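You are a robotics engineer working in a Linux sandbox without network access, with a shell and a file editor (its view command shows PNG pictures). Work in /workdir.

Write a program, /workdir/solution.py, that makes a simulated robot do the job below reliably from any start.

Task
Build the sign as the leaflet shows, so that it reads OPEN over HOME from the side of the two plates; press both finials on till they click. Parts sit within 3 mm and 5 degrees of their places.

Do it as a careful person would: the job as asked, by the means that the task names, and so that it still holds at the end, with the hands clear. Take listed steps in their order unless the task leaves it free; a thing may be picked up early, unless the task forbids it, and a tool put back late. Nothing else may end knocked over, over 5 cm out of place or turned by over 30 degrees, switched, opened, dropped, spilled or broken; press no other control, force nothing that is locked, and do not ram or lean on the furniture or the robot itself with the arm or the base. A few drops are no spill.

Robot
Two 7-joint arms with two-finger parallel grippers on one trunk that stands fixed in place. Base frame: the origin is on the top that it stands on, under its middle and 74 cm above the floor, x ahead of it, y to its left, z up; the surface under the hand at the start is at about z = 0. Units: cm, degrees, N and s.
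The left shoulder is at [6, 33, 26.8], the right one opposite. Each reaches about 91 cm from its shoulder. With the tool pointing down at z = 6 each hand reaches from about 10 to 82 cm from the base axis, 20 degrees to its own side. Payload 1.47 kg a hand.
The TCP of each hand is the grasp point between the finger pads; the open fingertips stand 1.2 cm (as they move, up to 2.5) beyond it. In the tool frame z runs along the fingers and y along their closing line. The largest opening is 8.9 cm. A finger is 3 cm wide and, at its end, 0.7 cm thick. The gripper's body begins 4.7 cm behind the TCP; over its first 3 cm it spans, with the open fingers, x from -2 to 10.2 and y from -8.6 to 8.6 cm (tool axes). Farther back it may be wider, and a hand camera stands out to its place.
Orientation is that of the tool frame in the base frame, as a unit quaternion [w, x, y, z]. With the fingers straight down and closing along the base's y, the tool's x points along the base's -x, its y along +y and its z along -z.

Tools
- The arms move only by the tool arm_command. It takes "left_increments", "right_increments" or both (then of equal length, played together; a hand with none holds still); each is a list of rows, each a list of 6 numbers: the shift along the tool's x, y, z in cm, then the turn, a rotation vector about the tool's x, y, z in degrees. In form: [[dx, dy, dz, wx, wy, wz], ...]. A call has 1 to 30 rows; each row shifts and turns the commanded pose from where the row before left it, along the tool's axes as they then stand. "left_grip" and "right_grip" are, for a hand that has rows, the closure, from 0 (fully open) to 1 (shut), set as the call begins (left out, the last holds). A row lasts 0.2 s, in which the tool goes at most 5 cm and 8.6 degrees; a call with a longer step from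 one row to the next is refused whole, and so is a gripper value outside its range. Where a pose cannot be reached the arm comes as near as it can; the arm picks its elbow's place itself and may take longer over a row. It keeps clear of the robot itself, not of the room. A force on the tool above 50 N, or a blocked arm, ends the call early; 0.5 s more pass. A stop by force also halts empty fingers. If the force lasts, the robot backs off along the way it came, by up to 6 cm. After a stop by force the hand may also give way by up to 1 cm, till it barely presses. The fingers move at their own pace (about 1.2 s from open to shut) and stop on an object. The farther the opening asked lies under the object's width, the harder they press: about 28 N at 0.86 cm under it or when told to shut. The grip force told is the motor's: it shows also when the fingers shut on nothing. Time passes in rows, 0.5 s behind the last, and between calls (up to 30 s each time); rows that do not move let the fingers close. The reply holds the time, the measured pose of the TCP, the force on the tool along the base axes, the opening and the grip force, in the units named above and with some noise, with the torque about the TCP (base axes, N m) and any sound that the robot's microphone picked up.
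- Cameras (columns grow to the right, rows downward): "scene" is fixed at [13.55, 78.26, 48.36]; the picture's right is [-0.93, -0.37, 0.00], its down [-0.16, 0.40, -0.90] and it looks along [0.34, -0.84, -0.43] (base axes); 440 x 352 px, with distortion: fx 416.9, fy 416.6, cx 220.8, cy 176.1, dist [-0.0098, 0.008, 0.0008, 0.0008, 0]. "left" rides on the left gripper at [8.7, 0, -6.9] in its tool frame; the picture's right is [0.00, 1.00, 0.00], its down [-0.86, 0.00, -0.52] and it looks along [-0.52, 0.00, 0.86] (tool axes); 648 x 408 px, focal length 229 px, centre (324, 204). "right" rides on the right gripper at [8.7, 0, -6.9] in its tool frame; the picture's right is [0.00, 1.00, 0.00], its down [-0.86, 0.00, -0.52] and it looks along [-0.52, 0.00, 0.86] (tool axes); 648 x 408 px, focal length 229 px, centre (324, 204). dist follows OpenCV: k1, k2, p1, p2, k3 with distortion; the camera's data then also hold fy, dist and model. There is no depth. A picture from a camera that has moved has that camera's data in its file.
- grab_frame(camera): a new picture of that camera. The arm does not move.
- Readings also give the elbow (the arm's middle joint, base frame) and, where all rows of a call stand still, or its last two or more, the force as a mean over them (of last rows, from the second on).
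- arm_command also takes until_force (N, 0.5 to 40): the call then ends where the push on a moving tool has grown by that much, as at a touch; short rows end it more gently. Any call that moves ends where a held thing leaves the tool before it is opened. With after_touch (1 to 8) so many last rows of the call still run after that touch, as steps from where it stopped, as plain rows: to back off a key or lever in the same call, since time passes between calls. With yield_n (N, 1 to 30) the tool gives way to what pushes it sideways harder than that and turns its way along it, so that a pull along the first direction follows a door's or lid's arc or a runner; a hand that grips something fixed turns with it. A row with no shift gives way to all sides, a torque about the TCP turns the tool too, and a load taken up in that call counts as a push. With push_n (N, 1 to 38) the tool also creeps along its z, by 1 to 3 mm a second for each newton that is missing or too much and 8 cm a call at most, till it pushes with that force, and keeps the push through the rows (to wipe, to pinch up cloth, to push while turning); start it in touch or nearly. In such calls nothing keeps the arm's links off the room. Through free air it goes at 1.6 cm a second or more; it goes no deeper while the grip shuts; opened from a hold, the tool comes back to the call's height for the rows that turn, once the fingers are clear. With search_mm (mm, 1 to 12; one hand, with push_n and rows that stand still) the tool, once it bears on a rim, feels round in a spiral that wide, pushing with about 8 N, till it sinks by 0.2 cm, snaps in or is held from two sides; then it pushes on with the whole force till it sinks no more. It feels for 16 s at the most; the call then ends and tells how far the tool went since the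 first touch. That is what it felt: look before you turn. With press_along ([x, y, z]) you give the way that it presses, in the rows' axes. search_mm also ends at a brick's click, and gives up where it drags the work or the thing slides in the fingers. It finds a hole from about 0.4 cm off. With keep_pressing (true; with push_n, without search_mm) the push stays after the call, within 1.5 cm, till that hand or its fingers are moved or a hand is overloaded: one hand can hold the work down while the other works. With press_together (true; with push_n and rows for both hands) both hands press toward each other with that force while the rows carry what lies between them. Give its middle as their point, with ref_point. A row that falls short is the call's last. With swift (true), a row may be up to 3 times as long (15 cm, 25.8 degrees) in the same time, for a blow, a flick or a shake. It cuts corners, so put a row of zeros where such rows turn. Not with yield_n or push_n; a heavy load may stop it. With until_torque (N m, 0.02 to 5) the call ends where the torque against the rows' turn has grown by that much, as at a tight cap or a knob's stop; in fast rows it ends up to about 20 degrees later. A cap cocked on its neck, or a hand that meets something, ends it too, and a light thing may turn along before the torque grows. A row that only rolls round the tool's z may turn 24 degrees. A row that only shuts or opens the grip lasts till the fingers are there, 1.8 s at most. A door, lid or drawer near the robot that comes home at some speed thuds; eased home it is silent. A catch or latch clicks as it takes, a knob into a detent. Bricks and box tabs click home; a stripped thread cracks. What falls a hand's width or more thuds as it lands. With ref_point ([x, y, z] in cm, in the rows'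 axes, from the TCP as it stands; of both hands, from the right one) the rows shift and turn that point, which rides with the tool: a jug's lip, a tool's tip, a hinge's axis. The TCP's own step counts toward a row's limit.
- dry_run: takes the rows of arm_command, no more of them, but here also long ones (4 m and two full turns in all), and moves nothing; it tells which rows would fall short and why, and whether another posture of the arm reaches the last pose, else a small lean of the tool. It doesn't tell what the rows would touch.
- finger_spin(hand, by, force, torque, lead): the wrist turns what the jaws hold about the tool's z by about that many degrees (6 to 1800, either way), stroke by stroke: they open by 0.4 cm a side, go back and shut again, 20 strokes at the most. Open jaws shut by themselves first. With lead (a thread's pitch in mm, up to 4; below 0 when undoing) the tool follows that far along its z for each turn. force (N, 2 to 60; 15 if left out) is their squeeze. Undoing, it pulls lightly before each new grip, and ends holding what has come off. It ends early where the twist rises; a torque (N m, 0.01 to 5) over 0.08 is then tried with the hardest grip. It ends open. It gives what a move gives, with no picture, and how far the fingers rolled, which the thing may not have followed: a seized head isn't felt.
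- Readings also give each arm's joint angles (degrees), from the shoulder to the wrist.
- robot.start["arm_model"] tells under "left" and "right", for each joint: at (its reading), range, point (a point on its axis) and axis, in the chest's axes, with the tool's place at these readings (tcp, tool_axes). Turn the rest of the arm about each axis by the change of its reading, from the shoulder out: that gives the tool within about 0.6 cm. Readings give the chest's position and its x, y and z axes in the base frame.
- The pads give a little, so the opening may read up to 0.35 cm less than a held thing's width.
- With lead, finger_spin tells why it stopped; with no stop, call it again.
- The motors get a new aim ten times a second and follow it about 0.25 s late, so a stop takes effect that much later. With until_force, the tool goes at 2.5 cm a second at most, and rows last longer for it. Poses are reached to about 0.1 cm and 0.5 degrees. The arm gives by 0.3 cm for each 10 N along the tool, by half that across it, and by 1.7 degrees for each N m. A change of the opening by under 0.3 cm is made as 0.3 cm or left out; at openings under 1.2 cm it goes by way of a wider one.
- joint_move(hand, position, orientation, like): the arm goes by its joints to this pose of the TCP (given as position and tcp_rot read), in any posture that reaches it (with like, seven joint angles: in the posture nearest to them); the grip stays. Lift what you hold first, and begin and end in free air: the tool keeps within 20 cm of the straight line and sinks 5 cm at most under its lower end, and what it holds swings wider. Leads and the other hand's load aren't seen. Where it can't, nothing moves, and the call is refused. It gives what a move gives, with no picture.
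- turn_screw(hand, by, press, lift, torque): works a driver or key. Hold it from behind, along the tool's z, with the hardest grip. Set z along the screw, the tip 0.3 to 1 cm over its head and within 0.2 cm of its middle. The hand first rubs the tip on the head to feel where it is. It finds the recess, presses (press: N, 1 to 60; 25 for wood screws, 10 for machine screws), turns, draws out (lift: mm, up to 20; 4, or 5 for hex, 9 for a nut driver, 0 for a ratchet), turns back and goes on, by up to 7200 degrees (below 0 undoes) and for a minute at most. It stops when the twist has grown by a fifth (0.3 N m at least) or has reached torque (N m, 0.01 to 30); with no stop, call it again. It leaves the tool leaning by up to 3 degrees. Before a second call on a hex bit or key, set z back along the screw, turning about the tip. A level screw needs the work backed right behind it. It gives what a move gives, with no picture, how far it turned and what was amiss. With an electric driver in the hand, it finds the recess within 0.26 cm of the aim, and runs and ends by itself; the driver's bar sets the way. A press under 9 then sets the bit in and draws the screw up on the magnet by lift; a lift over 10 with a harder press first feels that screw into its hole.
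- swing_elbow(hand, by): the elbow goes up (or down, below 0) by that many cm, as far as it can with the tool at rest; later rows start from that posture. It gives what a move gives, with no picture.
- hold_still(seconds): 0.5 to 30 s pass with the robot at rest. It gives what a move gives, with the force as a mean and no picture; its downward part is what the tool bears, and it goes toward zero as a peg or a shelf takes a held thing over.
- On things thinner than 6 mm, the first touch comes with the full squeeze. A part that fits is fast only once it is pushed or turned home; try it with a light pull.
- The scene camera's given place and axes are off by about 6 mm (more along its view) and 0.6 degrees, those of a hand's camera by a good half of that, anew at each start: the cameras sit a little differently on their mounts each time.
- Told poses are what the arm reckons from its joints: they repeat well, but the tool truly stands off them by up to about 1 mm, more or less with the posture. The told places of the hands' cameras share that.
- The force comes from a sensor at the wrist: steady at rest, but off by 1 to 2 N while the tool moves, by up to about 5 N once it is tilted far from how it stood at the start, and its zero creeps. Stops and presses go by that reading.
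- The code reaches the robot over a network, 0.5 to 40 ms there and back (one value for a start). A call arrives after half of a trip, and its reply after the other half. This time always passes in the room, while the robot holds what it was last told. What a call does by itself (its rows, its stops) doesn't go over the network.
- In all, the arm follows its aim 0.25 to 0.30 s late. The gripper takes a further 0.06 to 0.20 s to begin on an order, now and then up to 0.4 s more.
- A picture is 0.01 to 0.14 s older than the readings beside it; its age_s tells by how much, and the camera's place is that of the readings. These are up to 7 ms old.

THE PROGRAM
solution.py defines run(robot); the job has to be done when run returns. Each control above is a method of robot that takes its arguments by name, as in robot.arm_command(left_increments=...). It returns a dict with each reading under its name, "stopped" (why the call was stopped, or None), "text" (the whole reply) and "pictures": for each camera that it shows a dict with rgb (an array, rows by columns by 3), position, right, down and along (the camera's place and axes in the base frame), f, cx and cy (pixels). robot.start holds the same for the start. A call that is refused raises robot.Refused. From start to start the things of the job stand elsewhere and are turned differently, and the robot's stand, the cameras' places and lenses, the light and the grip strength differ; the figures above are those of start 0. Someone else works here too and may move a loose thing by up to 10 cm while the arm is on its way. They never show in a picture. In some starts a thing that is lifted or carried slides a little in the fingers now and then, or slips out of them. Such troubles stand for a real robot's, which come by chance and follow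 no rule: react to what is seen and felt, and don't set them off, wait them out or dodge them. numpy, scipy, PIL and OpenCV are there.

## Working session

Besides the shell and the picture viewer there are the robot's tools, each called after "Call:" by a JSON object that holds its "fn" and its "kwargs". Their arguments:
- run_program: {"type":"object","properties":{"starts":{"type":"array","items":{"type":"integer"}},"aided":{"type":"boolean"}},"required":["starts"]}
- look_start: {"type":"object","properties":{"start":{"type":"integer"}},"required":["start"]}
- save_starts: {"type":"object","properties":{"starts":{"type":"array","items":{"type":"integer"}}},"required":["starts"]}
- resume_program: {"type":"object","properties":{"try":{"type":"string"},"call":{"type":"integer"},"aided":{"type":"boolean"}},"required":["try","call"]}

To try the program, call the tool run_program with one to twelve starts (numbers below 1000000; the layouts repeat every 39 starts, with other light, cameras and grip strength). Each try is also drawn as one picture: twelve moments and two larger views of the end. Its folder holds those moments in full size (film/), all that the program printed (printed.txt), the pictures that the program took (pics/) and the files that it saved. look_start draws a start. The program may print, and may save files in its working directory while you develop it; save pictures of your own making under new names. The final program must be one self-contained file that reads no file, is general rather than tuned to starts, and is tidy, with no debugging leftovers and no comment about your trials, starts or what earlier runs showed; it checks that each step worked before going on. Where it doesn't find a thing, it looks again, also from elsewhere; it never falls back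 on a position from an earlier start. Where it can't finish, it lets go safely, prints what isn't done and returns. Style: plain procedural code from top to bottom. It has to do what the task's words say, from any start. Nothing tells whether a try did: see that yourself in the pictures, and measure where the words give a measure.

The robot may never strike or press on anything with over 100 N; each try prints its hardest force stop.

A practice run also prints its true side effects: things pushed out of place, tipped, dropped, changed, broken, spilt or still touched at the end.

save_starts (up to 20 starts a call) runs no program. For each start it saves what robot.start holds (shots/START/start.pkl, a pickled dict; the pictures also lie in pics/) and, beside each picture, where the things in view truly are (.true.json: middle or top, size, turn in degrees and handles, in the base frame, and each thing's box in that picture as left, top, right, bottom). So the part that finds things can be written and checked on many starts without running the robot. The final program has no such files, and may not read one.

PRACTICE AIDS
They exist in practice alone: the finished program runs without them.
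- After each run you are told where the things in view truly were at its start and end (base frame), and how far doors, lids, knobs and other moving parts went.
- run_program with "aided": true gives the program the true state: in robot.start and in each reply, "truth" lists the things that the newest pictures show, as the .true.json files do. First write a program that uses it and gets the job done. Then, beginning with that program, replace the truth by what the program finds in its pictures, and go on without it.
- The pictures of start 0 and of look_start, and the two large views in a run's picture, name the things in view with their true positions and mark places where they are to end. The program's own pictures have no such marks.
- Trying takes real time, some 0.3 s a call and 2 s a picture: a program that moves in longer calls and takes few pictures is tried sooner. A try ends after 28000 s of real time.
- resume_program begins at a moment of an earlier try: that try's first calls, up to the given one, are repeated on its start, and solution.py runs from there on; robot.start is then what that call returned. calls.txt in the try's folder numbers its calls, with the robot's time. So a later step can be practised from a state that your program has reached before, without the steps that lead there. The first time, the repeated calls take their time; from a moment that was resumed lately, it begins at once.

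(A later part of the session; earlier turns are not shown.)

```bash
cd /workdir && cat src/a_head.py src/b_models.py src/c_vision.py
```

```text
"""Builds the OPEN HOME sign in the order of its leaflet.

The hand cameras find the parts by matching solid models to the edges in the
pictures. Each part is then gripped, looked at in the hand, felt into its place
and checked there. Lengths are in cm, angles in degrees, poses are 4 x 4 matrices.
"""
from functools import lru_cache

import cv2
import numpy as np
from scipy.optimize import linear_sum_assignment
from scipy.sparse.csgraph import shortest_path
from scipy.spatial.transform import Rotation

HANDS = ("left", "right")
state = {}


# ---------------------------------------------------------------- poses

def shift(x=0.0, y=0.0, z=0.0):
    T = np.eye(4)
    T[:3, 3] = x, y, z
    return T


def turn(x=0.0, y=0.0, z=0.0):
    T = np.eye(4)
    T[:3, :3] = Rotation.from_rotvec([x, y, z], degrees=True).as_matrix()
    return T


def inv(T):
    back = np.eye(4)
    back[:3, :3], back[:3, 3] = T[:3, :3].T, -T[:3, 3] @ T[:3, :3]
    return back


def apply(T, points):
    return np.asarray(points, float) @ T[:3, :3].T + T[:3, 3]


def rotvec(T):
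    return Rotation.from_matrix(T[:3, :3]).as_rotvec(degrees=True)


def length(v):
    return np.sqrt(np.einsum("...i,...i", v, v))


def unit(v):
    return v / (length(v)[..., None] + 1e-12)


def heading(v):
    return np.degrees(np.arctan2(v[1], v[0]))


def moved(T, by):
    """The pose T shifted by a vector in base axes."""
    return shift(*by) @ T


def twist(step):
    return shift(*step[:3]) @ turn(*step[3:])


def halfway(a, b):
    step = inv(a) @ b
    return a @ twist(np.r_[step[:3, 3], rotvec(step)] / 2)


DOWN = turn(y=180)
UP = np.array([0.0, 0.0, 1.0])


# ---------------------------------------------------------------- the kit
# A part's frame lies in the middle of its underside: x to the reader's right,
# y away from the reader, z up.

SIZE = {"plinth": (35.0, 11.2, 3.0), "rail": (33.6, 3.4, 2.2), "post": (1.8, 1.8, 13.0),
        "finial": (2.7, 2.7, 3.4), "day": (12.0, 1.6, 3.6), "time": (7.0, 1.6, 3.6),
        "leaflet": (42.0, 19.3, 26.5), **dict.fromkeys("HOMEPN", (4.4, 1.8, 6.9))}
COLOUR = {"plinth": "wood", "rail": "wood", "post": "blue", "finial": "blue",
          "day": "red", "time": "green", **dict.fromkeys("HOMEPN", "white")}
SYMMETRY = {"post": 4, "finial": 12, **dict.fromkeys(("H", "O", "M", "rail", "day", "time"), 2)}
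LETTER_X = (-9.3, -3.1, 3.1, 9.3)
POST_X = (-15.0, 15.0)
ROW_Y, PLATE_Y = 1.6, -3.6
PLATE_X = {"day": -4.5, "time": 7.0}
PLAY = 0.1
FOOT, GLYPH_THICKNESS = 1.6, 1.4
SHOULDER, PIN_RADIUS = 9.4, 0.45
BALL_RADIUS, COLLAR_RADIUS, COLLAR_HEIGHT, BORE_RADIUS = 1.33, 1.12, 0.86, 0.58
BALL = np.array([0.0, 0.0, 2.05])
LEAFLET_FACE, LEAFLET_LEAN = 31.0, 29.7


def arc(x, y, a, b, start=0, end=345):
    t = np.radians(np.arange(start, end + 1, 15))
    return list(zip(x + a * np.cos(t), y + b * np.sin(t)))


def oblong(x, y, width, depth):
    a, b = width / 2, depth / 2
    return [(x - a, y - b), (x + a, y - b), (x + a, y + b), (x - a, y + b)]


# Outlines run anticlockwise, holes clockwise.
GLYPHS = {
    "H": [[(-2.08, 1.6), (-1.05, 1.6), (-1.05, 4.05), (1.05, 4.05), (1.05, 1.6), (2.08, 1.6), (2.08, 6.9),
           (1.05, 6.9), (1.05, 5), (-1.05, 5), (-1.05, 6.9), (-2.08, 6.9)]],
    "O": [arc(0, 4.22, 2.16, 2.68), arc(0, 4.22, 1.1, 1.65)[::-1]],
    "M": [[(-2.08, 1.6), (-1.07, 1.6), (-1.07, 4.4), (-0.53, 3.1), (0.53, 3.1), (1.07, 4.4), (1.07, 1.6),
           (2.08, 1.6), (2.08, 6.9), (0.85, 6.9), (0, 4.55), (-0.85, 6.9), (-2.08, 6.9)]],
    "E": [[(-2.08, 1.6), (2.08, 1.6), (2.08, 2.8), (-1.04, 2.8), (-1.04, 3.85), (1.5, 3.85), (1.5, 4.9),
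           (-1.04, 4.9), (-1.04, 5.92), (2.08, 5.92), (2.08, 6.9), (-2.08, 6.9)]],
    "P": [[(-2.05, 1.6), (-1, 1.6), (-1, 3.66), *arc(0.45, 5.28, 1.62, 1.62, -90, 90), (-2.05, 6.9)],
          [(-1, 4.68), *arc(0.45, 5.28, 0.6, 0.6, -90, 90), (-1, 5.88)][::-1]],
    "N": [[(-2.08, 1.6), (-1.05, 1.6), (-1.05, 5.1), (0.83, 1.6), (2.08, 1.6), (2.08, 6.9), (1.05, 6.9),
           (1.05, 3.45), (-0.82, 6.9), (-2.08, 6.9)]],
}


def edge(a, b, normal_a, normal_b, step):
    """Samples of an edge, as rows of point, direction and the normals of its two faces."""
    a, b = np.array(a, float), np.array(b, float)
    n = max(1, int(round(length(b - a) / step)))
    points = a + np.outer((np.arange(n) + 0.5) / n, b - a)
    return np.stack(np.broadcast_arrays(points, unit(b - a), normal_a, normal_b), 1)


def prism(loop, low, high, step):
    """Edges of an outline in x and y that is drawn out along z."""
    corners = np.c_[np.array(loop, float), np.zeros(len(loop))]
    ahead = np.roll(corners, -1, 0)
    normals = np.cross(unit(ahead - corners), UP)
    rows = []
    for a, b, normal, before in zip(corners, ahead, normals, np.roll(normals, 1, 0)):
        rows.append(edge(a + low * UP, b + low * UP, normal, -UP, step))
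        rows.append(edge(a + high * UP, b + high * UP, normal, UP, step))
        if np.cross(before, normal)[2] > 0.01:
            rows.append(edge(a + low * UP, a + high * UP, normal, before, step))
    return np.concatenate(rows)


def rim(loop, z, step, facing=UP):
    """Edges round an opening in a level face."""
    return np.concatenate([edge((*a, z), (*b, z), facing, facing, step)
                           for a, b in zip(loop, loop[1:] + loop[:1])])


@lru_cache(None)
def edges_of(kind):
    width, depth, height = SIZE[kind]
    if kind in GLYPHS:
        glyph = np.concatenate([prism(loop, -GLYPH_THICKNESS / 2, GLYPH_THICKNESS / 2, 0.45)
                                for loop in GLYPHS[kind]]) @ turn(x=90)[:3, :3].T
        return np.concatenate([glyph[glyph[:, 0, 2] > FOOT + 0.05],
                               prism(oblong(0, 0, width, depth), 0, FOOT, 0.45)])
    if kind == "plinth":
        slots = [oblong(x, ROW_Y, 4.4 + PLAY, 1.8 + PLAY) for x in LETTER_X]
        slots += [oblong(x, ROW_Y, 1.8 + PLAY, 1.8 + PLAY) for x in POST_X]
        slots += [oblong(x, PLATE_Y, SIZE[k][0] + PLAY, 1.6 + PLAY) for k, x in PLATE_X.items()]
        return np.concatenate([rim(oblong(0, 0, width, depth), height, 1.0)]
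                              + [rim(slot, height, 0.4) for slot in slots])
    if kind == "rail":
        slots = [oblong(x, 0, 4.4 + PLAY, 1.8 + PLAY) for x in LETTER_X]
        slots += [arc(x, 0, 0.58, 0.58) for x in POST_X]
        return np.concatenate([prism(oblong(0, 0, width, depth), 0, height, 0.8)]
                              + [rim(slot, height, 0.4) for slot in slots])
    if kind == "leaflet":
        return rim(oblong(0, LEAFLET_FACE / 2 + 0.2, width, LEAFLET_FACE - 0.2), 0.3, 0.7) @ turn(x=90 - LEAFLET_LEAN)[:3, :3].T
    if kind == "post":
        return prism(oblong(0, 0, width, depth), 0, SHOULDER, 0.35)
    if kind == "finial":
        return np.concatenate([prism(arc(0, 0, COLLAR_RADIUS, COLLAR_RADIUS), 0, COLLAR_HEIGHT, 0.3),
                               rim(arc(0, 0, BORE_RADIUS, BORE_RADIUS)[::2], 0, 1.0, -UP)])
    return prism(oblong(0, 0, width, depth), 0, height, 0.4)


@lru_cache(None)
def glyph_mask(kind):
    """The letter's face in 0.5 mm cells, a little shrunk."""
    mask = np.zeros((160, 120), np.uint8)
    cv2.fillPoly(mask, [np.int32(np.round(np.array(loop) * 20 + (60, 10))) for loop in GLYPHS[kind]], 1)
    return cv2.erode(mask, np.ones((3, 3), np.uint8)) > 0


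def inside(kind, p):
    """Which points lie within the part, for parts that can hide their own edges."""
    x, y, z = p[..., 0], p[..., 1], p[..., 2]
    if kind in GLYPHS:
        face = glyph_mask(kind)[np.clip(z * 20 + 10.5, 0, 159).astype(int),
                                np.clip(x * 20 + 60.5, 0, 119).astype(int)]
        return ((face & (abs(y) < GLYPH_THICKNESS / 2 - 0.03))
                | ((abs(x) < 2.17) & (abs(y) < 0.87) & (z > 0.03) & (z < FOOT - 0.03)))
    if kind == "finial":
        return ((length(p - BALL) < BALL_RADIUS - 0.03)
                | ((np.hypot(x, y) < COLLAR_RADIUS - 0.04) & (z > 0.03) & (z < COLLAR_HEIGHT - 0.03)))
    return (abs(x) < 0.87) & (abs(y) < 0.87) & (z > 0.03) & (z < SHOULDER - 0.03)


def ball_outline(centre, radius, eye, count):
    sight = unit(eye - centre)
    side = unit(np.cross(sight, (0.13, 0.29, 0.95)))
    t = np.linspace(0, 2 * np.pi, count, endpoint=False)[:, None]
    out = np.cos(t) * side + np.sin(t) * np.cross(sight, side)
    lean = radius / length(eye - centre)
    return centre + radius * (out * np.sqrt(max(0, 1 - lean ** 2)) + lean * sight), np.cross(sight, out)


def shaft_outline(radius, low, high, eye, count):
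    side = unit(np.cross(eye, UP)) * radius
    axis = np.outer(np.linspace(low, high, count), UP)
    return np.concatenate([axis + side, axis - side]), np.tile(UP, (2 * count, 1))


def outline(kind, eye):
    """Points and directions of the edges that are seen from eye, in the part's frame."""
    rows = edges_of(kind)
    facing = np.einsum("nij,nj->ni", rows[:, 2:], unit(eye - rows[:, 0]))
    rounded = abs((rows[:, 2] * rows[:, 3]).sum(1) - 0.95) < 0.045
    rows = rows[np.where(rounded, facing.prod(1) < 0, facing.max(1) > 0.1)]
    pieces = [(rows[:, 0], rows[:, 1])]
    if kind == "finial":
        pieces += [ball_outline(BALL, BALL_RADIUS, eye, 36)]
    if kind == "post":
        tip = SIZE["post"][2] - PIN_RADIUS
        points, directions = ball_outline(tip * UP, PIN_RADIUS, eye, 12)
        pieces += [shaft_outline(PIN_RADIUS, SHOULDER + 0.2, tip, eye, 10),
                   (points[points[:, 2] > tip], directions[points[:, 2] > tip])]
    points, directions = (np.concatenate(column) for column in zip(*pieces))
    if kind in GLYPHS or kind in ("finial", "post"):
        rays = points[:, None] + unit(eye - points)[:, None] * 0.15 * 1.3 ** np.arange(14)[:, None]
        seen = ~inside(kind, rays).any(1)
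        points, directions = points[seen], directions[seen]
    return points, directions


# ---------------------------------------------------------------- pictures

MOUNT = shift(8.663, 0, -6.855) @ turn(y=-31.13) @ turn(z=90)


def camera_of(view):
    return view["told"] @ state["camera_error"][view["hand"]]


def project(view, points):
    """Pixel places and depths of points."""
    camera = camera_of(view)
    p = (points - camera[:3, 3]) @ camera[:3, :3]
    return p[..., :2] / np.maximum(p[..., 2:], 0.1) * view["f"] + view["centre"], p[..., 2]


def sample(image, pixels, mode=cv2.INTER_LINEAR):
    flat = pixels.reshape(-1, 2)
    padded = np.zeros((len(flat) // 256 + 1, 256, 2), np.float32)
    padded.reshape(-1, 2)[:len(flat)] = flat
    values = cv2.remap(image, padded, None, mode).reshape(-1, *image.shape[2:])
    return values[:len(flat)].reshape(pixels.shape[:-1] + image.shape[2:])


def make_view(hand, picture, gap):
    """A picture with its camera, its edge maps and a mask of what the gripper leaves free."""
    told = np.eye(4)
    told[:3, :3] = Rotation.from_matrix(np.c_[picture["right"], picture["down"], picture["along"]]).as_matrix()
    told[:3, 3] = picture["position"]
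    view = {"hand": hand, "told": told, "tool": told @ inv(MOUNT), "gap": gap, "f": picture["f"],
            "centre": np.array([picture["cx"], picture["cy"]]) - 0.5, "rgb": picture["rgb"], "colours": {}}
    view["smooth"] = cv2.GaussianBlur(np.float32(picture["rgb"]), (0, 0), 0.7)
    view["linear"] = cv2.GaussianBlur(np.float32(picture["rgb"] / 128) ** 2.2, (0, 0), 0.7)
    mask_gripper(view)
    return view


def mask_gripper(view):
    view["free"] = free_mask(view)
    view["fine"] = grain_map(view["smooth"]) * view["free"][..., None]
    view["coarse"] = cv2.GaussianBlur(view["fine"], (0, 0), 1.5)


def grain_map(image):
    """Per pixel a vector as long as the edge there is clear, at twice the angle of its gradient."""
    light = cv2.blur(image.mean(2), (5, 5))[..., None] + 25
    gx, gy = (cv2.Sobel(image, -1, *order, scale=1 / 8) / light for order in ((1, 0), (0, 1)))
    double = np.dstack([(gx * gx - gy * gy).sum(2), (2 * gx * gy).sum(2)])
    power = length(double)[..., None]
    return double / (power + max(0.03 ** 2, 4 * np.median(power[::3, ::3])))


def grain_across(along):
    """The grain that edges with these directions in the picture have."""
    dx, dy = along[..., 0], along[..., 1]
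    return np.stack([dy * dy - dx * dx, -2 * dx * dy], -1)


def free_mask(view):
    mask = np.ones(view["rgb"].shape[:2], np.uint8)
    for points in gripper_hulls(view["gap"]):
        pixels, _ = project(view, apply(view["tool"], points))
        cv2.fillConvexPoly(mask, cv2.convexHull(np.int32(np.round(pixels))), 0)
    mask[[0, -1]] = mask[:, [0, -1]] = 0
    return cv2.erode(mask, np.ones((7, 7), np.uint8))


def in_sight(view, pixels, depth):
    return (sample(view["free"], pixels, cv2.INTER_NEAREST) > 0) & (depth > 3)


# ---------------------------------------------------------------- the gripper's shape

# Straight edges of an open finger's outline, in tool axes.
FINGER_EDGES = np.array([[(1.52, 5.13, 1.03), (1.52, 4.64, 1.03)], [(1.52, 5.2, 0.85), (1.51, 5.22, -0.49)],
                         [(0.72, 5.9, -0.12), (0.71, 5.92, -2.36)], [(1.12, 4.43, 1.01), (-1.03, 4.45, 1.05)],
                         [(-1.4, 4.43, 0.78), (-1.43, 4.44, -2.41)], [(0.61, 6.7, -3.46), (0.6, 7.44, -4.18)]])


def fingertip(gap):
    """How far the fingertips stand beyond the TCP at this opening."""
    return np.interp(gap, (0, 1.8, 3.6, 5.3, 7, 8.9), (2.45, 2.5, 2.43, 2.23, 1.85, 1.22))


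def corners(xs, ys, zs):
    return np.array([(x, y, z) for x in xs for y in ys for z in zs], float)


def gripper_hulls(gap):
    """Convex pieces of the fingers, their links and the body, in tool axes."""
    g, tip = gap / 2, fingertip(gap)
    hulls = [np.r_[corners((-2.2, 2.2), (-5.2, 5.2), (-4.7,)), corners((-3, 3), (-5.3, 5.3), (-9,))]]
    for side in (1, -1):
        pad = np.r_[corners((-1.55, 1.55), (g, g + 0.7), (tip,)),
                    corners((-1.55, 1.55), (g, g + 1.4), (tip - 1, tip - 4))]
        link = np.r_[corners((-1.5, 1.5), (g + 0.3, g + 1.5), (tip - 3.7, tip - 5.3)),
                     corners((-1.5, 1.5), (1.2,), (-4.7,))]
        knuckle = np.r_[corners((-0.7, 0.7), (g + 1.4,), (tip - 4, tip - 5.5)),
                        corners((-0.7, 0.7), (g + 4.95,), (tip - 6.6, tip - 7.4)),
                        corners((-0.7, 0.7), (4.5,), (-7.5,))]
        hulls += [piece * (1, side, 1) for piece in (pad, link, knuckle)]
    return hulls


# ---------------------------------------------------------------- fitting models to edges

def find_edges(view, points, directions, reach, masked=True):
    """For model edge points: the distance to the picture's edge, how that changes as the
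    point moves, and a weight. Points that aren't in sight are left out."""
    pixels, depth = project(view, points)
    along = project(view, points + 0.02 * directions)[0] - pixels
    seen = length(along) * depth > 0.004 * view["f"]
    if masked:
        seen &= in_sight(view, pixels, depth)
    points, pixels, along = points[seen], pixels[seen], unit(along[seen])
    if not len(points):
        return points, np.zeros(0), points, np.zeros(0)
    normal = along[:, ::-1] * (1, -1)
    offsets = np.arange(-reach - 1, reach + 1.01, 0.5)
    line = pixels[:, None] + offsets[:, None] * normal[:, None]
    profile = sum(sample(view["linear"], line + k * along[:, None]) for k in (-1, 0, 1)) / 3
    slope = length(profile[:, 2:] - profile[:, :-2]) / (profile.mean((1, 2))[:, None] + 0.1)
    middle, before, after, offsets = slope[:, 1:-1], slope[:, :-2], slope[:, 2:], offsets[2:-2]
    strength = middle / (middle + 0.08) * ((middle >= before) & (middle > after))
    best = np.arange(len(points)), (strength * np.exp(-(offsets / reach) ** 2)).argmax(1)
    bend = np.minimum(before[best] - 2 * middle[best] + after[best], -1e-9)
    distance = offsets[best[1]] + np.clip(0.25 * (before[best] - after[best]) / bend, -0.25, 0.25)
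    rate = np.stack([((project(view, points + 0.01 * axis)[0] - pixels) * normal).sum(1) * 100
                     for axis in np.eye(3)], 1)
    return points, distance, rate, strength[best] ** 2


def hidden(points, eye, obstacles):
    covered = np.zeros(len(points), bool)
    for pose, half, radius in obstacles:
        start = apply(inv(pose), eye)
        sides = np.array([-1, 1])[:, None, None] * (half + radius + 0.1)
        shares = (sides - start) / (apply(inv(pose), points) - start + 1e-9)
        enters, leaves = shares.min(0).max(1), shares.max(0).min(1)
        covered |= (enters < np.minimum(leaves, 1)) & (leaves > 0)
    return covered


def seen_outline(view, kind, pose, cover=()):
    """A part's outline in base axes, without what the obstacles in cover hide."""
    eye = camera_of(view)[:3, 3]
    points, directions = outline(kind, apply(inv(pose), eye))
    points = apply(pose, points)
    seen = ~hidden(points, eye, cover)
    return points[seen], directions[seen] @ pose[:3, :3].T


def model_edges(view, kind, pose, reach, cover=()):
    return find_edges(view, *seen_outline(view, kind, pose, cover), reach)


def finger_outline():
    return np.concatenate([edge(a * (1, side, 1), b * (1, side, 1), UP, UP, 0.25)
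                           for a, b in FINGER_EDGES for side in (1, -1)])


def finger_edges(view, reach):
    rows = finger_outline()
    return find_edges(view, apply(view["tool"], rows[:, 0]), rows[:, 1] @ view["tool"][:3, :3].T, reach, False)


def rates_for(frame, points, rate):
    """How the pixel distances change with a shift and a turn about the frame's own axes."""
    rate = rate @ frame[:3, :3]
    return np.c_[rate, np.radians(np.cross(apply(inv(frame), points), rate))]


def solve(rates, distance, weight, reach, spread, so_far):
    """One robust least-squares step; spread tells how far each unknown may go from its start."""
    prior = 1 / np.maximum(spread, 1e-4) ** 2
    step = np.zeros(len(prior))
    for scale in (reach / 2, reach / 4):
        w = weight / (1 + ((distance - rates @ step) / max(scale, 0.5)) ** 2)
        step = np.linalg.solve(rates.T * w @ rates + np.diag(prior), rates.T @ (w * distance) - prior * so_far)
    return step


def fit_together(models, views, spread, frame, reaches):
    """The motion that lays models (kind, pose, cover) on the edges of the views. It shifts and
    turns about the axes of frame by about as much as spread says."""
    total = np.zeros(6)
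    for reach in reaches:
        motion = frame @ twist(total) @ inv(frame)
        found = [model_edges(view, kind, motion @ pose, reach, cover) for view in views for kind, pose, cover in models]
        points, distance, rate, weight = (np.concatenate(column) for column in zip(*found))
        total += solve(rates_for(moved(frame, frame[:3, :3] @ total[:3]), points, rate),
                       distance, weight, reach, spread, total)
    return frame @ twist(total) @ inv(frame)


def refine(kind, pose, views, spread, frame=None, reaches=(4, 3, 2, 2, 1.5), cover=()):
    """Moves one model onto the edges of the views; without a frame, about level axes."""
    frame = shift(*pose[:3, 3]) if frame is None else frame
    return fit_together([(kind, pose, cover)], views, spread, frame, reaches) @ pose
```

```bash
cd /workdir && cat src/d_find.py src/e_arm.py
```

```text
# ---------------------------------------------------------------- finding parts

CELL = 0.5
GROUND = np.stack(np.meshgrid(np.arange(-12, 80, CELL), np.arange(-100, 75, CELL), indexing="ij"), -1)
LEAST_MATCH = {"white": 0.33, "wood": 0.45, "red": 0.42, "green": 0.42, "blue": 0.42}
ON_TABLE = np.array([1.5, 1.5, 0, 0, 0, 6])
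ANYHOW = np.array([0.6, 0.6, 0.6, 10.0, 10.0, 6.0])
AS_LAID, FALLEN, PROPPED = range(3)


def known():
    return [part for part in state["parts"] if part["pose"] is not None]


def colour_map(view, colour):
    """How much each pixel looks like a part of this colour. White parts show by their edges."""
    if colour not in view["colours"]:
        view["colours"][colour] = likeness(view, colour)
    return view["colours"][colour]


def likeness(view, colour):
    tone = np.log(view["smooth"] + 4)
    red, green, blue = (tone - np.median(tone[::4, ::4], (0, 1))).transpose(2, 0, 1)
    redness, blueness = red - green, blue - green
    purple = redness + 0.5 * blueness
    if colour == "white":
        neutral = np.clip((0.25 - np.hypot(purple * 2, blueness)) * 12, 0, 1)
        return cv2.GaussianBlur(length(view["fine"]) * cv2.erode(neutral, np.ones((3, 3))), (0, 0), 2) * 2
    margin = {"red": purple - 0.2, "green": -purple - 0.17,
              "blue": np.minimum(blueness - 0.15 * green - 0.25, 0.2 - abs(purple)),
              "wood": np.minimum(-blueness - 0.16, 0.2 - abs(purple))}[colour]
    return np.clip(0.5 + margin * 10, 0, 1)


def behind_leaflet(view, points):
    if state["leaflet"] is None:
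        return np.zeros(points.shape[:-1], bool)
    face = inv(state["leaflet"] @ turn(x=-LEAFLET_LEAN))
    eye, points = apply(face, view["told"][:3, 3]), apply(face, points)
    crossing = eye + (points - eye) * (eye[1] / (eye[1] - np.maximum(points[..., 1:2], 0.1)))
    return (points[..., 1] > 0) & (abs(crossing[..., 0]) < 21.5) & (crossing[..., 2] < LEAFLET_FACE + 1)


def unexplained(view):
    """A copy of a view without the leaflet's print and the edges of the parts whose places are known."""
    camera, (rows, columns) = camera_of(view), view["free"].shape
    pixels = np.stack(np.meshgrid(np.arange(1.5, columns, 4), np.arange(1.5, rows, 4)), -1)
    rays = np.dstack([(pixels - view["centre"]) / view["f"], np.ones(pixels.shape[:2])]) @ camera[:3, :3].T
    ends = camera[:3, 3] + rays * camera[2, 3] / np.maximum(-rays[..., 2:], 0.05)
    keep = cv2.erode(cv2.resize(np.uint8(~behind_leaflet(view, ends)), (columns, rows)), np.ones((5, 5)))
    for part in known():
        points, directions = seen_outline(view, part["kind"], part["pose"])
        strokes, depth = project(view, points[:, None] + directions[:, None] * [[-0.3], [0.3]])
        cv2.polylines(keep, list(np.int32(np.round(strokes[depth.min(1) > 3]))), False, 0, 4)
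    fine = view["fine"] * keep[..., None]
    return {**view, "fine": fine, "coarse": cv2.GaussianBlur(fine, (0, 0), 1.5), "colours": {}}


def votes(views, colour, height):
    """A plan of the table that tells where the views agree on a colour at this height."""
    cells = np.dstack([GROUND, np.full(GROUND.shape[:2], height)])
    total, weights = 0.0, 0.2 / 40 ** 2
    for view in views:
        pixels, depth = project(view, cells)
        weight = (in_sight(view, pixels, depth) & ~behind_leaflet(view, cells)) / length(cells - view["told"][:3, 3]) ** 2
        total, weights = total + weight * sample(colour_map(view, colour), pixels), weights + weight
    return np.float32(total / weights)


def resting(kind, rotation):
    """The pose of a part that lies like this with its middle over the origin."""
    low = apply(rotation, edges_of(kind)[:, 0] if kind in GLYPHS else part_points(kind))[:, 2].min()
    if kind == "finial":
        low = min(apply(rotation, BALL)[2] - BALL_RADIUS, 0 if rotation[2, 2] > 0.9 else np.inf)
    return shift(*-apply(rotation, UP * SIZE[kind][2] / 2)[:2], -low) @ rotation


def rests_of(kind, manner=FALLEN):
    """The ways in which a part can lie: as the kit is laid out, on any face, or else on the plinth
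    or propped up by something."""
    if kind in ("post", "finial"):
        faces = [turn(y=90 if kind == "post" else 85), np.eye(4)]
        slants = [turn(y=angle) for angle in (45, 60, 75, 105, 120, 135) if kind == "post"]
    else:
        flat = 91.7 if kind in GLYPHS else 90
        faces = [np.eye(4), turn(x=flat), turn(x=-flat), turn(y=90), turn(y=-90), turn(x=180)][:1 if kind == "rail" else 6]
        slants = [rotation for angle in range(0, 360, 18) if angle % 90
                  for rotation in (turn(x=angle), turn(y=angle), turn(y=angle) @ turn(x=90))]
    rests = [resting(kind, rotation) for rotation in faces]
    if manner == PROPPED:
        return [shift(z=SIZE["plinth"][2]) @ rest for rest in rests] + [resting(kind, rotation) for rotation in slants]
    return rests if manner == FALLEN else rests[:1]


def likely_spots(plan, kind, rest, count, preference=1.0):
    """Places and headings at which the part's footprint stands out in a plan of votes."""
    extent = np.ptp(apply(rest, part_points(kind)), axis=0)[:2]
    half = int(length(extent) / 2 / CELL) + 6
    x, y = np.mgrid[-half:half + 1, -half:half + 1] * CELL
    yaws = np.arange(0, 180, 3 if extent.max() > 20 else 10)
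    fits = []
    for c, s in zip(np.cos(np.radians(yaws)), np.sin(np.radians(yaws))):
        beyond = np.maximum(abs(c * x + s * y) - extent[0] / 2, abs(c * y - s * x) - extent[1] / 2)
        core, ring = beyond < 0.1, (beyond > 1) & (beyond < 2.5)
        fits.append(cv2.filter2D(plan, -1, core / core.sum() - 0.8 * ring / ring.sum()))
    best, which, spots = np.max(fits, 0), np.argmax(fits, 0), []
    best *= (best > 0.12) * preference
    while len(spots) < count and best.max() > 0:
        i = np.unravel_index(best.argmax(), best.shape)
        spots.append(shift(*GROUND[i]) @ turn(z=yaws[which[i]]))
        best[length(GROUND - GROUND[i]) < max(2.6, extent.max() / 3)] = 0
    return spots


def nearest_views(views, point, count):
    """The closest views that show a point."""
    showing = [view for view in views
               if in_sight(view, *project(view, point[None]))[0] and not behind_leaflet(view, point) and distances(
                   np.linspace(view["told"][:3, 3], point, 20), robot_obstacles()).min() > 0]
    return sorted(showing, key=lambda view: length(view["told"][:3, 3] - point))[:count]


def agreement(view, kind, pose, layer, slides=np.zeros((1, 2)), cover=(), axes=np.eye(3)[:2], crosswise=False):
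    """How many pixels of the model's outline lie on edges that run the same way, for each slide of
    the model along the axes; and how many are in sight. crosswise counts only level edges."""
    points, directions = seen_outline(view, kind, pose, cover)
    pixels, depth = project(view, points)
    along = project(view, points + 0.4 * directions)[0] - pixels
    weight = length(along) * in_sight(view, pixels, depth) * (unit(along)[:, 0] ** 2 if crosswise else 1)
    rates = np.stack([project(view, points + axis)[0] - project(view, points - axis)[0]
                      for axis in axes / 2]).reshape(len(axes), -1)
    grain = sample(view[layer], pixels + (slides @ rates).reshape(len(slides), -1, 2))
    wanted = grain_across(unit(along)) * weight[:, None]
    return grain.reshape(len(slides), -1) @ wanted.ravel(), weight.sum()


def match(kind, pose, views, cover=()):
    """The evidence for a part at this pose, and the share of its outline that is borne out."""
    found, sought = np.sum([np.hstack(agreement(view, kind, pose, "fine", cover=cover)) for view in views], 0)
    return found - 0.3 * sought, found / (sought + 20)


def search(kind, spot, rest, views, span, step, spread=ON_TABLE):
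    """The best poses of a part near a spot, one each way round, after a coarse search."""
    steps = np.arange(-span, span + 0.1, step)
    slides = np.stack(np.meshgrid(steps, steps), -1).reshape(-1, 2)
    size = np.ptp(apply(rest, part_points(kind))[:, :2], axis=0).max()
    yaws = np.arange(0, 180, 12) if size < 8 else np.arange(-3, 4) * 55 / size
    one_sided = SYMMETRY.get(kind) != 2 or rest[2, 2] < 0.9
    if one_sided:
        yaws = np.r_[yaws, yaws + 180]
    tried = []
    for yaw in yaws:
        pose = spot @ turn(z=yaw) @ rest
        found, sought = map(sum, zip(*(agreement(view, kind, pose, "coarse", slides) for view in views)))
        tried.append((found.max() - 0.15 * sought, yaw, moved(pose, (*slides[found.argmax()], 0))))
    tried.sort(key=lambda entry: -entry[0])
    rivals = [entry for entry in tried if one_sided and abs((entry[1] - tried[0][1]) % 360 - 180) < 60]
    poses = [refine(kind, entry[2], views, spread, middle_of(kind, entry[2])) for entry in tried[:1] + rivals[:1]]
    return sorted(({"kind": kind, "pose": pose, "match": match(kind, pose, views)} for pose in poses),
                  key=lambda find: -find["match"][0])


def middle_of(kind, pose):
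    return shift(*apply(pose, (0, 0, SIZE[kind][2] / 2)))


def camera_shift(views):
    """The shift of a camera on its mount that best lays the open fingers' outline on its pictures."""
    grain = cv2.GaussianBlur(grain_map(np.mean([view["smooth"] for view in views], 0)), (0, 0), 1.5)
    shifts = np.mgrid[-0.9:0.91:0.1, -0.9:0.91:0.1, -1.6:1.61:0.2].reshape(3, -1).T
    rows = finger_outline()
    ends = [apply(inv(MOUNT), rows[:, 0] + k * rows[:, 1]) - shifts[:, None] for k in (0, 0.1)]
    pixels, ahead = (p[..., :2] / p[..., 2:] * views[0]["f"] + views[0]["centre"] for p in ends)
    return shifts[(sample(grain, pixels) * grain_across(unit(ahead - pixels))).sum((1, 2)).argmax()]


def calibrate(views):
    """Fits the cameras' places on their mounts to the open fingers and to the plinth."""
    spread, total = np.r_[np.tile((0.3, 0.3, 0.6, 0.4, 0.4, 0.4), 2), ON_TABLE], np.zeros(18)
    for i, hand in enumerate(HANDS):
        total[6 * i:6 * i + 3] = camera_shift([view for view in views if view["hand"] == hand])
        state["camera_error"][hand] = twist(total[6 * i:6 * i + 6])
    plinth = state["parts"][0]
    find_sign(nearest_views(views, plinth["pose"][:3, 3] + 3 * UP, 6))
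    for reach in np.repeat((8, 5, 3, 2, 1.5), 3):
        state["camera_error"] = {"left": twist(total[:6]), "right": twist(total[6:12])}
        rows, frame = [], shift(*plinth["pose"][:3, 3])
        for view in views:
            found = finger_edges(view, min(reach, 3)), model_edges(view, "plinth", plinth["pose"], reach)
            for on_plinth, (points, distance, rate, weight) in enumerate(found):
                rates = np.zeros((len(points), 3, 6))
                rates[:, HANDS.index(view["hand"])] = -rates_for(camera_of(view), points, rate)
                rates[:, 2] = on_plinth * rates_for(frame, points, rate)
                rows.append((rates.reshape(-1, 18), distance, weight))
        total[12:] = 0
        total += solve(*(np.concatenate(column) for column in zip(*rows)), reach, spread, total)
        plinth["pose"] = frame @ twist(total[12:]) @ inv(frame) @ plinth["pose"]
    for view in views:
        mask_gripper(view)
    leaflet, share = find_leaflet(views, plinth["pose"])
    if share > LEAST_MATCH["white"]:
        state["leaflet"] = leaflet


def find_leaflet(views, plinth):
    """The leaflet stands somewhere behind the plinth and faces the robot."""
    steps = np.arange(-1.6, 1.7, 0.4)
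    slides, tried = np.stack(np.meshgrid(steps, steps), -1).reshape(-1, 2), []
    views = nearest_views(views, plinth[:3, 3] + (16, 0, 3), 5)
    for x in np.arange(10, 35, 3.5):
        for y in np.arange(-14, 15, 3.5):
            for yaw in np.arange(-96, -83, 2):
                pose = shift(*plinth[:2, 3] + (x, y)) @ turn(z=yaw)
                found = sum(agreement(view, "leaflet", pose, "coarse", slides)[0] for view in views)
                tried.append((np.max(found), moved(pose, (*slides[np.argmax(found)], 0))))
    pose = refine("leaflet", max(tried, key=lambda entry: entry[0])[1], views, ON_TABLE, reaches=(8, 6, 4, 3, 2))
    return pose, match("leaflet", pose, views)[1]


def tint(kind, pose, views):
    """How much of the part's colour the views show along its middle."""
    if COLOUR[kind] == "white":
        return 1.0
    width, _, height = SIZE[kind]
    share = np.linspace(-1, 1, 9)[:, None]
    points = apply(pose, {"post": 4.7 * UP + share * 4 * UP, "finial": BALL + share * 0.8 * UP}.get(
        kind, 0.9 * height * UP + share * (0.45 * width, 0, 0)))
    shown = np.concatenate([sample(colour_map(view, COLOUR[kind]), pixels)[in_sight(view, pixels, depth)]
                            for view in views for pixels, depth in [project(view, points)]])
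    return shown.sum() / (len(shown) + 1)


def fits_near(kinds, spot, rest, views, spread):
    """The best fits of each of these like-sized kinds near a spot."""
    views = nearest_views(views, middle_of(kinds[0], spot @ rest)[:3, 3], 5)
    if not views:
        return []
    first = search(kinds[0], spot, rest, views[:4], 3.0, 0.5)[0]
    if first["match"][1] < 0.6 * LEAST_MATCH[COLOUR[kinds[0]]]:
        return []
    finds = [find for kind in kinds for find in search(kind, first["pose"] @ inv(rest), rest, views, 1.8, 0.36, spread)]
    return [find for find in finds if find["match"][1] > LEAST_MATCH[COLOUR[find["kind"]]]
            and tint(find["kind"], find["pose"], views) > 0.4]


def overlap(a, b):
    points = apply(a["pose"], part_points(a["kind"]))
    return distances(points, part_obstacles(b["kind"], b["pose"])).min() < -0.4


def locate(parts, views, manner):
    """Looks for parts that are alike in colour and size; sets the poses of those it finds, and gives them."""
    if not parts:
        return []
    kinds = sorted({part["kind"] for part in parts})
    white, views = kinds[0] in GLYPHS, [unexplained(view) for view in views]
    taken = robot_obstacles() + room_obstacles()[:2] + cover_for(None)
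    plans, kept = {}, []
    nearness = np.max([0.4 + 0.6 * np.exp(-(length(GROUND - spot[:2]) / 18) ** 2) if spot is not None else np.ones(GROUND.shape[:2])
                       for part in parts for spot in part["traces"] or [None]], 0)
    for rest in rests_of(kinds[0], manner):
        level = 3 * (apply(rest, part_points(kinds[0]))[:, 2].min() > 2)
        if level not in plans:
            plan = plans[level] = votes(views, COLOUR[kinds[0]], level + (1.8 if white else 1.3))
            plan[distances(np.dstack([GROUND, np.full(plan.shape, level + 1.3)]), taken) < (1.2 if white else 0.2)] = 0
            plan[(GROUND[..., 0] < -3) | (abs(GROUND[..., 1] - state["leaflet"][1, 3] - 2) > 50)] = 0
        count = len(parts) + ((22, 4, 1) if white else (2, 2, 1))[manner]
        for spot in likely_spots(plans[level], kinds[0], turn(x=90) if white and manner else rest, count, nearness):
            sure = [finds[0] for finds in kept if finds[0]["match"][1] > 0.48]
            if white and manner == AS_LAID and (len(sure) >= len(parts) or any(
                    length(spot[:3, 3] - find["pose"][:3, 3]) < 3.2 for find in sure)):
                continue
            finds = [find for find in fits_near(kinds, spot, rest, views, ANYHOW if manner == PROPPED else ON_TABLE)
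                     if not any(overlap(find, part) for part in known())]
            if finds:
                kept = best_apart(kept + [sorted(finds, key=lambda find: -find["match"][0])])
    assign(parts, kept[:len(parts)])
    return [part for part in parts if part["pose"] is not None]


def best_apart(spots):
    """Of lists of rival fits, the best ones that don't overlap, best first."""
    kept = []
    for finds in sorted(spots, key=lambda finds: -finds[0]["match"][1]):
        if not any(overlap(finds[0], rival[0]) for rival in kept):
            kept.append(finds)
    return kept


def assign(parts, spots):
    """Shares out spots among parts so that the evidence is greatest. Notes for each how much better
    than the least it matches, and by how much it leads its rivals."""
    best = [[next((find for find in finds if find["kind"] == part["kind"]), None) for finds in spots] for part in parts]
    evidence = np.array([[find["match"][0] if find else -1e6 for find in row] for row in best])
    for i, j in zip(*linear_sum_assignment(-evidence.reshape(len(parts), -1))):
        if best[i][j]:
            rivals = [find["match"][0] for find in spots[j] if find is not best[i][j]]
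            parts[i].update(pose=best[i][j]["pose"], lead=evidence[i, j] - max(rivals, default=-999),
                            excess=best[i][j]["match"][1] - LEAST_MATCH[COLOUR[parts[i]["kind"]]])

# ---------------------------------------------------------------- arm kinematics

def other(hand):
    return HANDS[1 - HANDS.index(hand)]


def joints(hand):
    return np.array(state["reading"][hand + "_joint angles"], float)


def tool(hand):
    w, x, y, z = state["reading"][hand + "_tcp_rot"]
    T = shift(*state["reading"][hand + "_position"])
    T[:3, :3] = Rotation.from_quat([x, y, z, w]).as_matrix()
    return moved(T, state["bias"][hand])


def gap_of(hand):
    return state["reading"][hand + "_finger_gap"]


def chain(hand, q):
    """Joint points, joint axes and tool poses for rows of joint angles."""
    model = state["arm_model"][hand]
    angles = np.radians(np.atleast_2d(q) - model["at"])
    R, t = np.tile(np.eye(3), (len(angles), 1, 1)), np.tile(state["chest"], (len(angles), 1))
    points, axes = [], []
    for angle, axis, point in zip(angles.T, unit(np.array(model["axis"])), np.array(model["point"])):
        points.append(R @ point + t)
        axes.append(R @ axis)
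        K = np.cross(np.eye(3), axis)
        R = R @ (np.eye(3) + np.sin(angle)[:, None, None] * K + (1 - np.cos(angle))[:, None, None] * (K @ K))
        t = points[-1] - R @ point
    T = np.tile(np.eye(4), (len(angles), 1, 1))
    T[:, :3, :3], T[:, :3, 3] = R @ np.array(model["tool_axes"]).T, R @ model["tcp"] + t
    return np.stack(points, 1), np.stack(axes, 1), T


def converge(hand, goals, q, free=(1, 1, 1, 1, 1, 1, 1), rounds=14):
    """Damped least squares from q to the goal poses; gives the angles and which arrived."""
    q = np.array(np.atleast_2d(q), float)
    for _ in range(rounds):
        points, axes, T = chain(hand, q)
        miss = goals[..., :3, :3] @ T[:, :3, :3].transpose(0, 2, 1)
        spin = np.stack([miss[:, 2, 1] - miss[:, 1, 2], miss[:, 0, 2] - miss[:, 2, 0],
                         miss[:, 1, 0] - miss[:, 0, 1]], 1) / 2
        angle = np.arctan2(length(spin), (np.trace(miss, axis1=1, axis2=2) - 1) / 2)
        error = np.c_[(goals[..., :3, 3] - T[:, :3, 3]) / 30, unit(spin) * angle[:, None]]
        J = np.concatenate([np.cross(axes, T[:, None, :3, 3] - points) / 30, axes], 2) * np.array(free)[:, None]
        step = (J @ np.linalg.solve(J.transpose(0, 2, 1) @ J + 2e-3 * np.eye(6), error[..., None]))[..., 0]
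        q += np.degrees(step * np.minimum(1, 0.5 / (abs(step).max(1, keepdims=True) + 1e-9)))
    return q, length(error) < 2e-3


def awkwardness(hand, q):
    """A cost of postures: low with the elbow up and the joints far from their ends."""
    low, high = np.array(state["arm_model"][hand]["range"]).T
    room = np.minimum(q - low, high - q)
    cost = (abs(q[:, 2]) / 60 + abs(q[:, 4]) / 200 + np.clip(1 - room / 22, 0, 1).sum(1) * 2
            + np.clip(1 - q[:, 5] / 20, 0, 1.5) + np.clip(-q[:, 1] - 60, 0, 99) / 15)
    return np.where((room > (8, 8, 8, 5, 8, 8, 9)).all(1), cost, np.inf)


def postures(hand, goals):
    """For each goal pose, several postures that reach it and their costs (inf where none does)."""
    offset = goals[:, :3, 3] - state["chest"] - state["arm_model"][hand]["point"][0]
    base = heading(offset.T) * state["arm_model"][hand]["axis"][0][2]
    seeds = np.array([(-swivel, -10, swivel, 125, wrist, 60, 0) for swivel in (0, -30, 30)
                      for wrist in (0, -75, 75)], float)
    q = np.tile(seeds, (len(goals), 1))
    q[:, 0] += np.repeat(base, len(seeds))
    goals = np.repeat(goals, len(seeds), 0)
    q, arrived = converge(hand, goals, q, (1, 1, 0, 1, 1, 1, 1), 26)
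    q[:, 6] = (q[:, 6] + 180) % 360 - 180
    cost = np.where(arrived, awkwardness(hand, q), np.inf)
    return q.reshape(-1, len(seeds), 7), cost.reshape(-1, len(seeds))


# ---------------------------------------------------------------- clearance
# An obstacle is a box with rounded edges: (pose of its middle, half sizes, radius).

def block(frame, xs, ys, zs, radius=0.0):
    low, high = np.array([xs, ys, zs], float).T
    return frame @ shift(*(low + high) / 2), (high - low) / 2, radius


TABLE = block(np.eye(4), (-100, 200), (-200, 200), (-50, 0))


def distances(points, obstacles):
    """From each point to the nearest obstacle."""
    nearest = np.full(points.shape[:-1], 30.0)
    flat = points.reshape(-1, 3)
    low, high = flat.min(0), flat.max(0)
    for pose, half, radius in obstacles:
        centre, extent = pose[:3, 3], abs(pose[:3, :3]) @ half + radius + 12
        if (centre + extent > low).all() and (centre - extent < high).all():
            d = abs((flat - centre) @ pose[:3, :3]) - half
            beyond = np.maximum(d, 0)
            d = np.sqrt(np.einsum("ij,ij->i", beyond, beyond)) + np.minimum(np.maximum(np.maximum(
                d[:, 0], d[:, 1]), d[:, 2]), 0)
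            nearest = np.minimum(nearest, d.reshape(nearest.shape) - radius)
    return nearest


def fill(hulls, spacing):
    """Points that span convex pieces."""
    points = list(hulls)
    for hull in hulls:
        a, b = (hull[i] for i in np.triu_indices(len(hull), 1))
        steps = np.linspace(0, 1, int(length(a - b).max() / spacing) + 2)[:, None, None]
        points.append((a + steps * (b - a)).reshape(-1, 3))
    points = np.concatenate(points)
    return points[np.unique(np.round(points / spacing * 1.2), axis=0, return_index=True)[1]]


@lru_cache(None)
def hand_points(gap):
    """Points of the whole hand in tool axes, and the room that each should keep."""
    body, *fingers = gripper_hulls(gap)
    near = np.r_[np.concatenate(fingers), fill(fingers, 0.9)]
    far = [body, np.r_[corners((-3, 3), (-5, 5), (-9,)), corners((-3.5, 3.5), (-4, 4), (-15,))],
           corners((-5.6, -3), (-1.8, 1.8), (-8.1, -11.9)), corners((7.3, 10.4), (-1.4, 1.4), (-6.5, -9.7)),
           np.array([(3.5, 0, -12.5), (8, 0, -9.5)])]
    far = np.r_[np.concatenate(far), fill(far, 1.8)]
    points = np.r_[near, far]
    return points, np.interp(-points[:, 2], (2, 5, 7), (0.0, 0.1, 0.5))


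def arm_balls(hand, q):
    """Middles and radii of balls that cover the arm from the shoulder to the flange."""
    points, axes, T = chain(hand, q)
    shoulder, upper, elbow, wrist, flange = (points[:, j] for j in (0, 2, 3, 4, 6))
    side, back = axes[:, 1], -T[:, :3, 2]
    balls = [(shoulder, 5.5), (shoulder + 6.5 * side, 5.5), (0.7 * shoulder + 0.3 * upper + 6 * side, 5.5),
             (0.5 * shoulder + 0.5 * upper + 2 * side, 5.5), (0.25 * shoulder + 0.75 * upper, 5.5), (elbow, 9)]
    balls += [(elbow + k * (wrist - elbow), radius) for k, radius in ((0.3, 7.5), (0.55, 6), (0.8, 6), (1, 6))]
    balls += [(flange + k * back, 4.3) for k in (10, 6, 2)]
    return np.stack([middle for middle, _ in balls], 1), np.array([radius for _, radius in balls])


def robot_obstacles():
    """The camera mast between the arms, and the arms' columns."""
    origin = np.eye(4)
    found = [block(origin, (-1.5, 1.5), (-1.5, 1.5), (0, 5.5), 3), block(origin, (-11, 8.5), (-2.8, 2.8), (8, 12)),
             block(shift(z=10) @ turn(y=-12), (-2, 2), (-1.8, 1.8), (0, 70))]
    for hand in HANDS:
        foot = shift(*state["arm_model"][hand]["point"][0][:2])
        found += [block(foot, (0, 0), (0, 0), (0, 24), 4.7), block(foot, (-4.6, 4.6), (-4.6, 4.6), (0, 0), 1.2),
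                  block(foot, (-8.5, -4), (-2.5, 2.5), (2, 6))]
    return found


def idle_obstacles(hand, q):
    middles, radii = arm_balls(hand, q)
    T = chain(hand, q)[2][0]
    return ([(shift(*middle), np.zeros(3), radius) for middle, radius in zip(middles[0], radii)]
            + [block(T, (-5.6, 10.4), (-8.6, 8.6), (-15, 2.5))])


def reserved_for(hand, alone=False):
    """The wide berth that the robot gives to the hand's own column and to the other arm."""
    column = block(shift(*state["arm_model"][hand]["point"][0][:2]), (0, 0), (0, 0), (12, 24), 9.0)
    idle = idle_obstacles(other(hand), PARK if alone else joints(other(hand)))
    return [column] + [(pose, half, radius + (9 if i < 2 else 4)) for i, (pose, half, radius) in enumerate(idle)]


def room_obstacles():
    """The leaflet, the wall behind it, and the space left to other people's things on both sides."""
    leaflet, (right, left) = state["leaflet"], state["sides"]
    if leaflet is None:
        return [block(np.eye(4), (20, 150), (-150, 150), (0, 26))]
    square = shift(*leaflet[:2, 3])
    return [block(leaflet @ turn(x=-LEAFLET_LEAN), (-21.3, 21.3), (-0.3, 12), (-8, LEAFLET_FACE)),
            block(square, (21, 60), (-150, 150), (0, 150)),
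            block(square, (-40, 21), (-150, right), (0, 17)), block(square, (-12, 21), (-150, -64), (0, 36)),
            block(square, (-29, 21), (left, 150), (0, 7.5)), block(square, (-32, 21), (70, 150), (0, 30)),
            block(square, (0, 21), (51, 150), (0, 38))]


def part_obstacles(kind, pose):
    width, depth, height = SIZE[kind]
    if kind == "finial":
        return [block(pose, (0, 0), (0, 0), (1.0, BALL[2]), BALL_RADIUS + 0.1)]
    if kind in GLYPHS:
        return [block(pose, (-2.2, 2.2), (-0.9, 0.9), (0, FOOT)), block(pose, (-2.1, 2.1), (-0.7, 0.7), (0, height))]
    return [block(pose, (-width / 2, width / 2), (-depth / 2, depth / 2), (0, height))]


def obstacles_for(hand, but=None, alone=False):
    """All that this hand has to keep clear of, save the table and the part but."""
    found = room_obstacles() + robot_obstacles()
    found += idle_obstacles(other(hand), PARK if alone else joints(other(hand)))
    for part in state["parts"]:
        if part is not but and part["pose"] is not None:
            found += part_obstacles(part["kind"], part["pose"])
    return found


@lru_cache(None)
def part_points(kind):
    width, depth, height = SIZE[kind]
    return fill([corners((-width / 2, width / 2), (-depth / 2, depth / 2), (0, height))], 1.2)


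def placed(poses, points):
    return points @ poses[:, :3, :3].transpose(0, 2, 1) + poses[:, None, :3, 3]


def hand_room(poses, gap, obstacles):
    points, margins = hand_points(round(gap, 1))
    return (distances(placed(poses, points), obstacles) - margins).min(1)


def arm_room(hand, q, gap, obstacles):
    """The least room of the arm's links to the obstacles, and of the hand to its own upper arm."""
    middles, radii = arm_balls(hand, q)
    room = (distances(middles[:, 4:], obstacles) - radii[4:]).min(1)
    points = placed(chain(hand, q)[2], hand_points(round(gap, 1))[0][::5])
    points = np.concatenate([points, middles[:, 9:]], 1)
    own = length(points[:, :, None] - middles[:, None, :4]) - radii[:4]
    own[:, -4:] -= radii[9:, None]
    return np.minimum(room, own.min((1, 2)))


def berth(hand, q, gap, reserved):
    """How far postures keep out of the reserved space."""
    middles, radii = arm_balls(hand, q)
    return np.minimum(hand_room(chain(hand, q)[2], gap, reserved),
                      (distances(middles[:, 6:], reserved[1:]) - radii[6:]).min(1))


def doubt(hand, q, gap):
    """A cost of postures that the robot may refuse, or with the wrist where it didn't get to."""
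    cost = 2 * np.clip(1 - berth(hand, q, gap, reserved_for(hand, alone=True)), 0, None)
    for which, posture in state["missed"]:
        cost += 20 * (which == hand) * (length(chain(hand, q)[0][:, 4] - chain(hand, posture)[0][0, 4]) < 4.5)
    return cost
```

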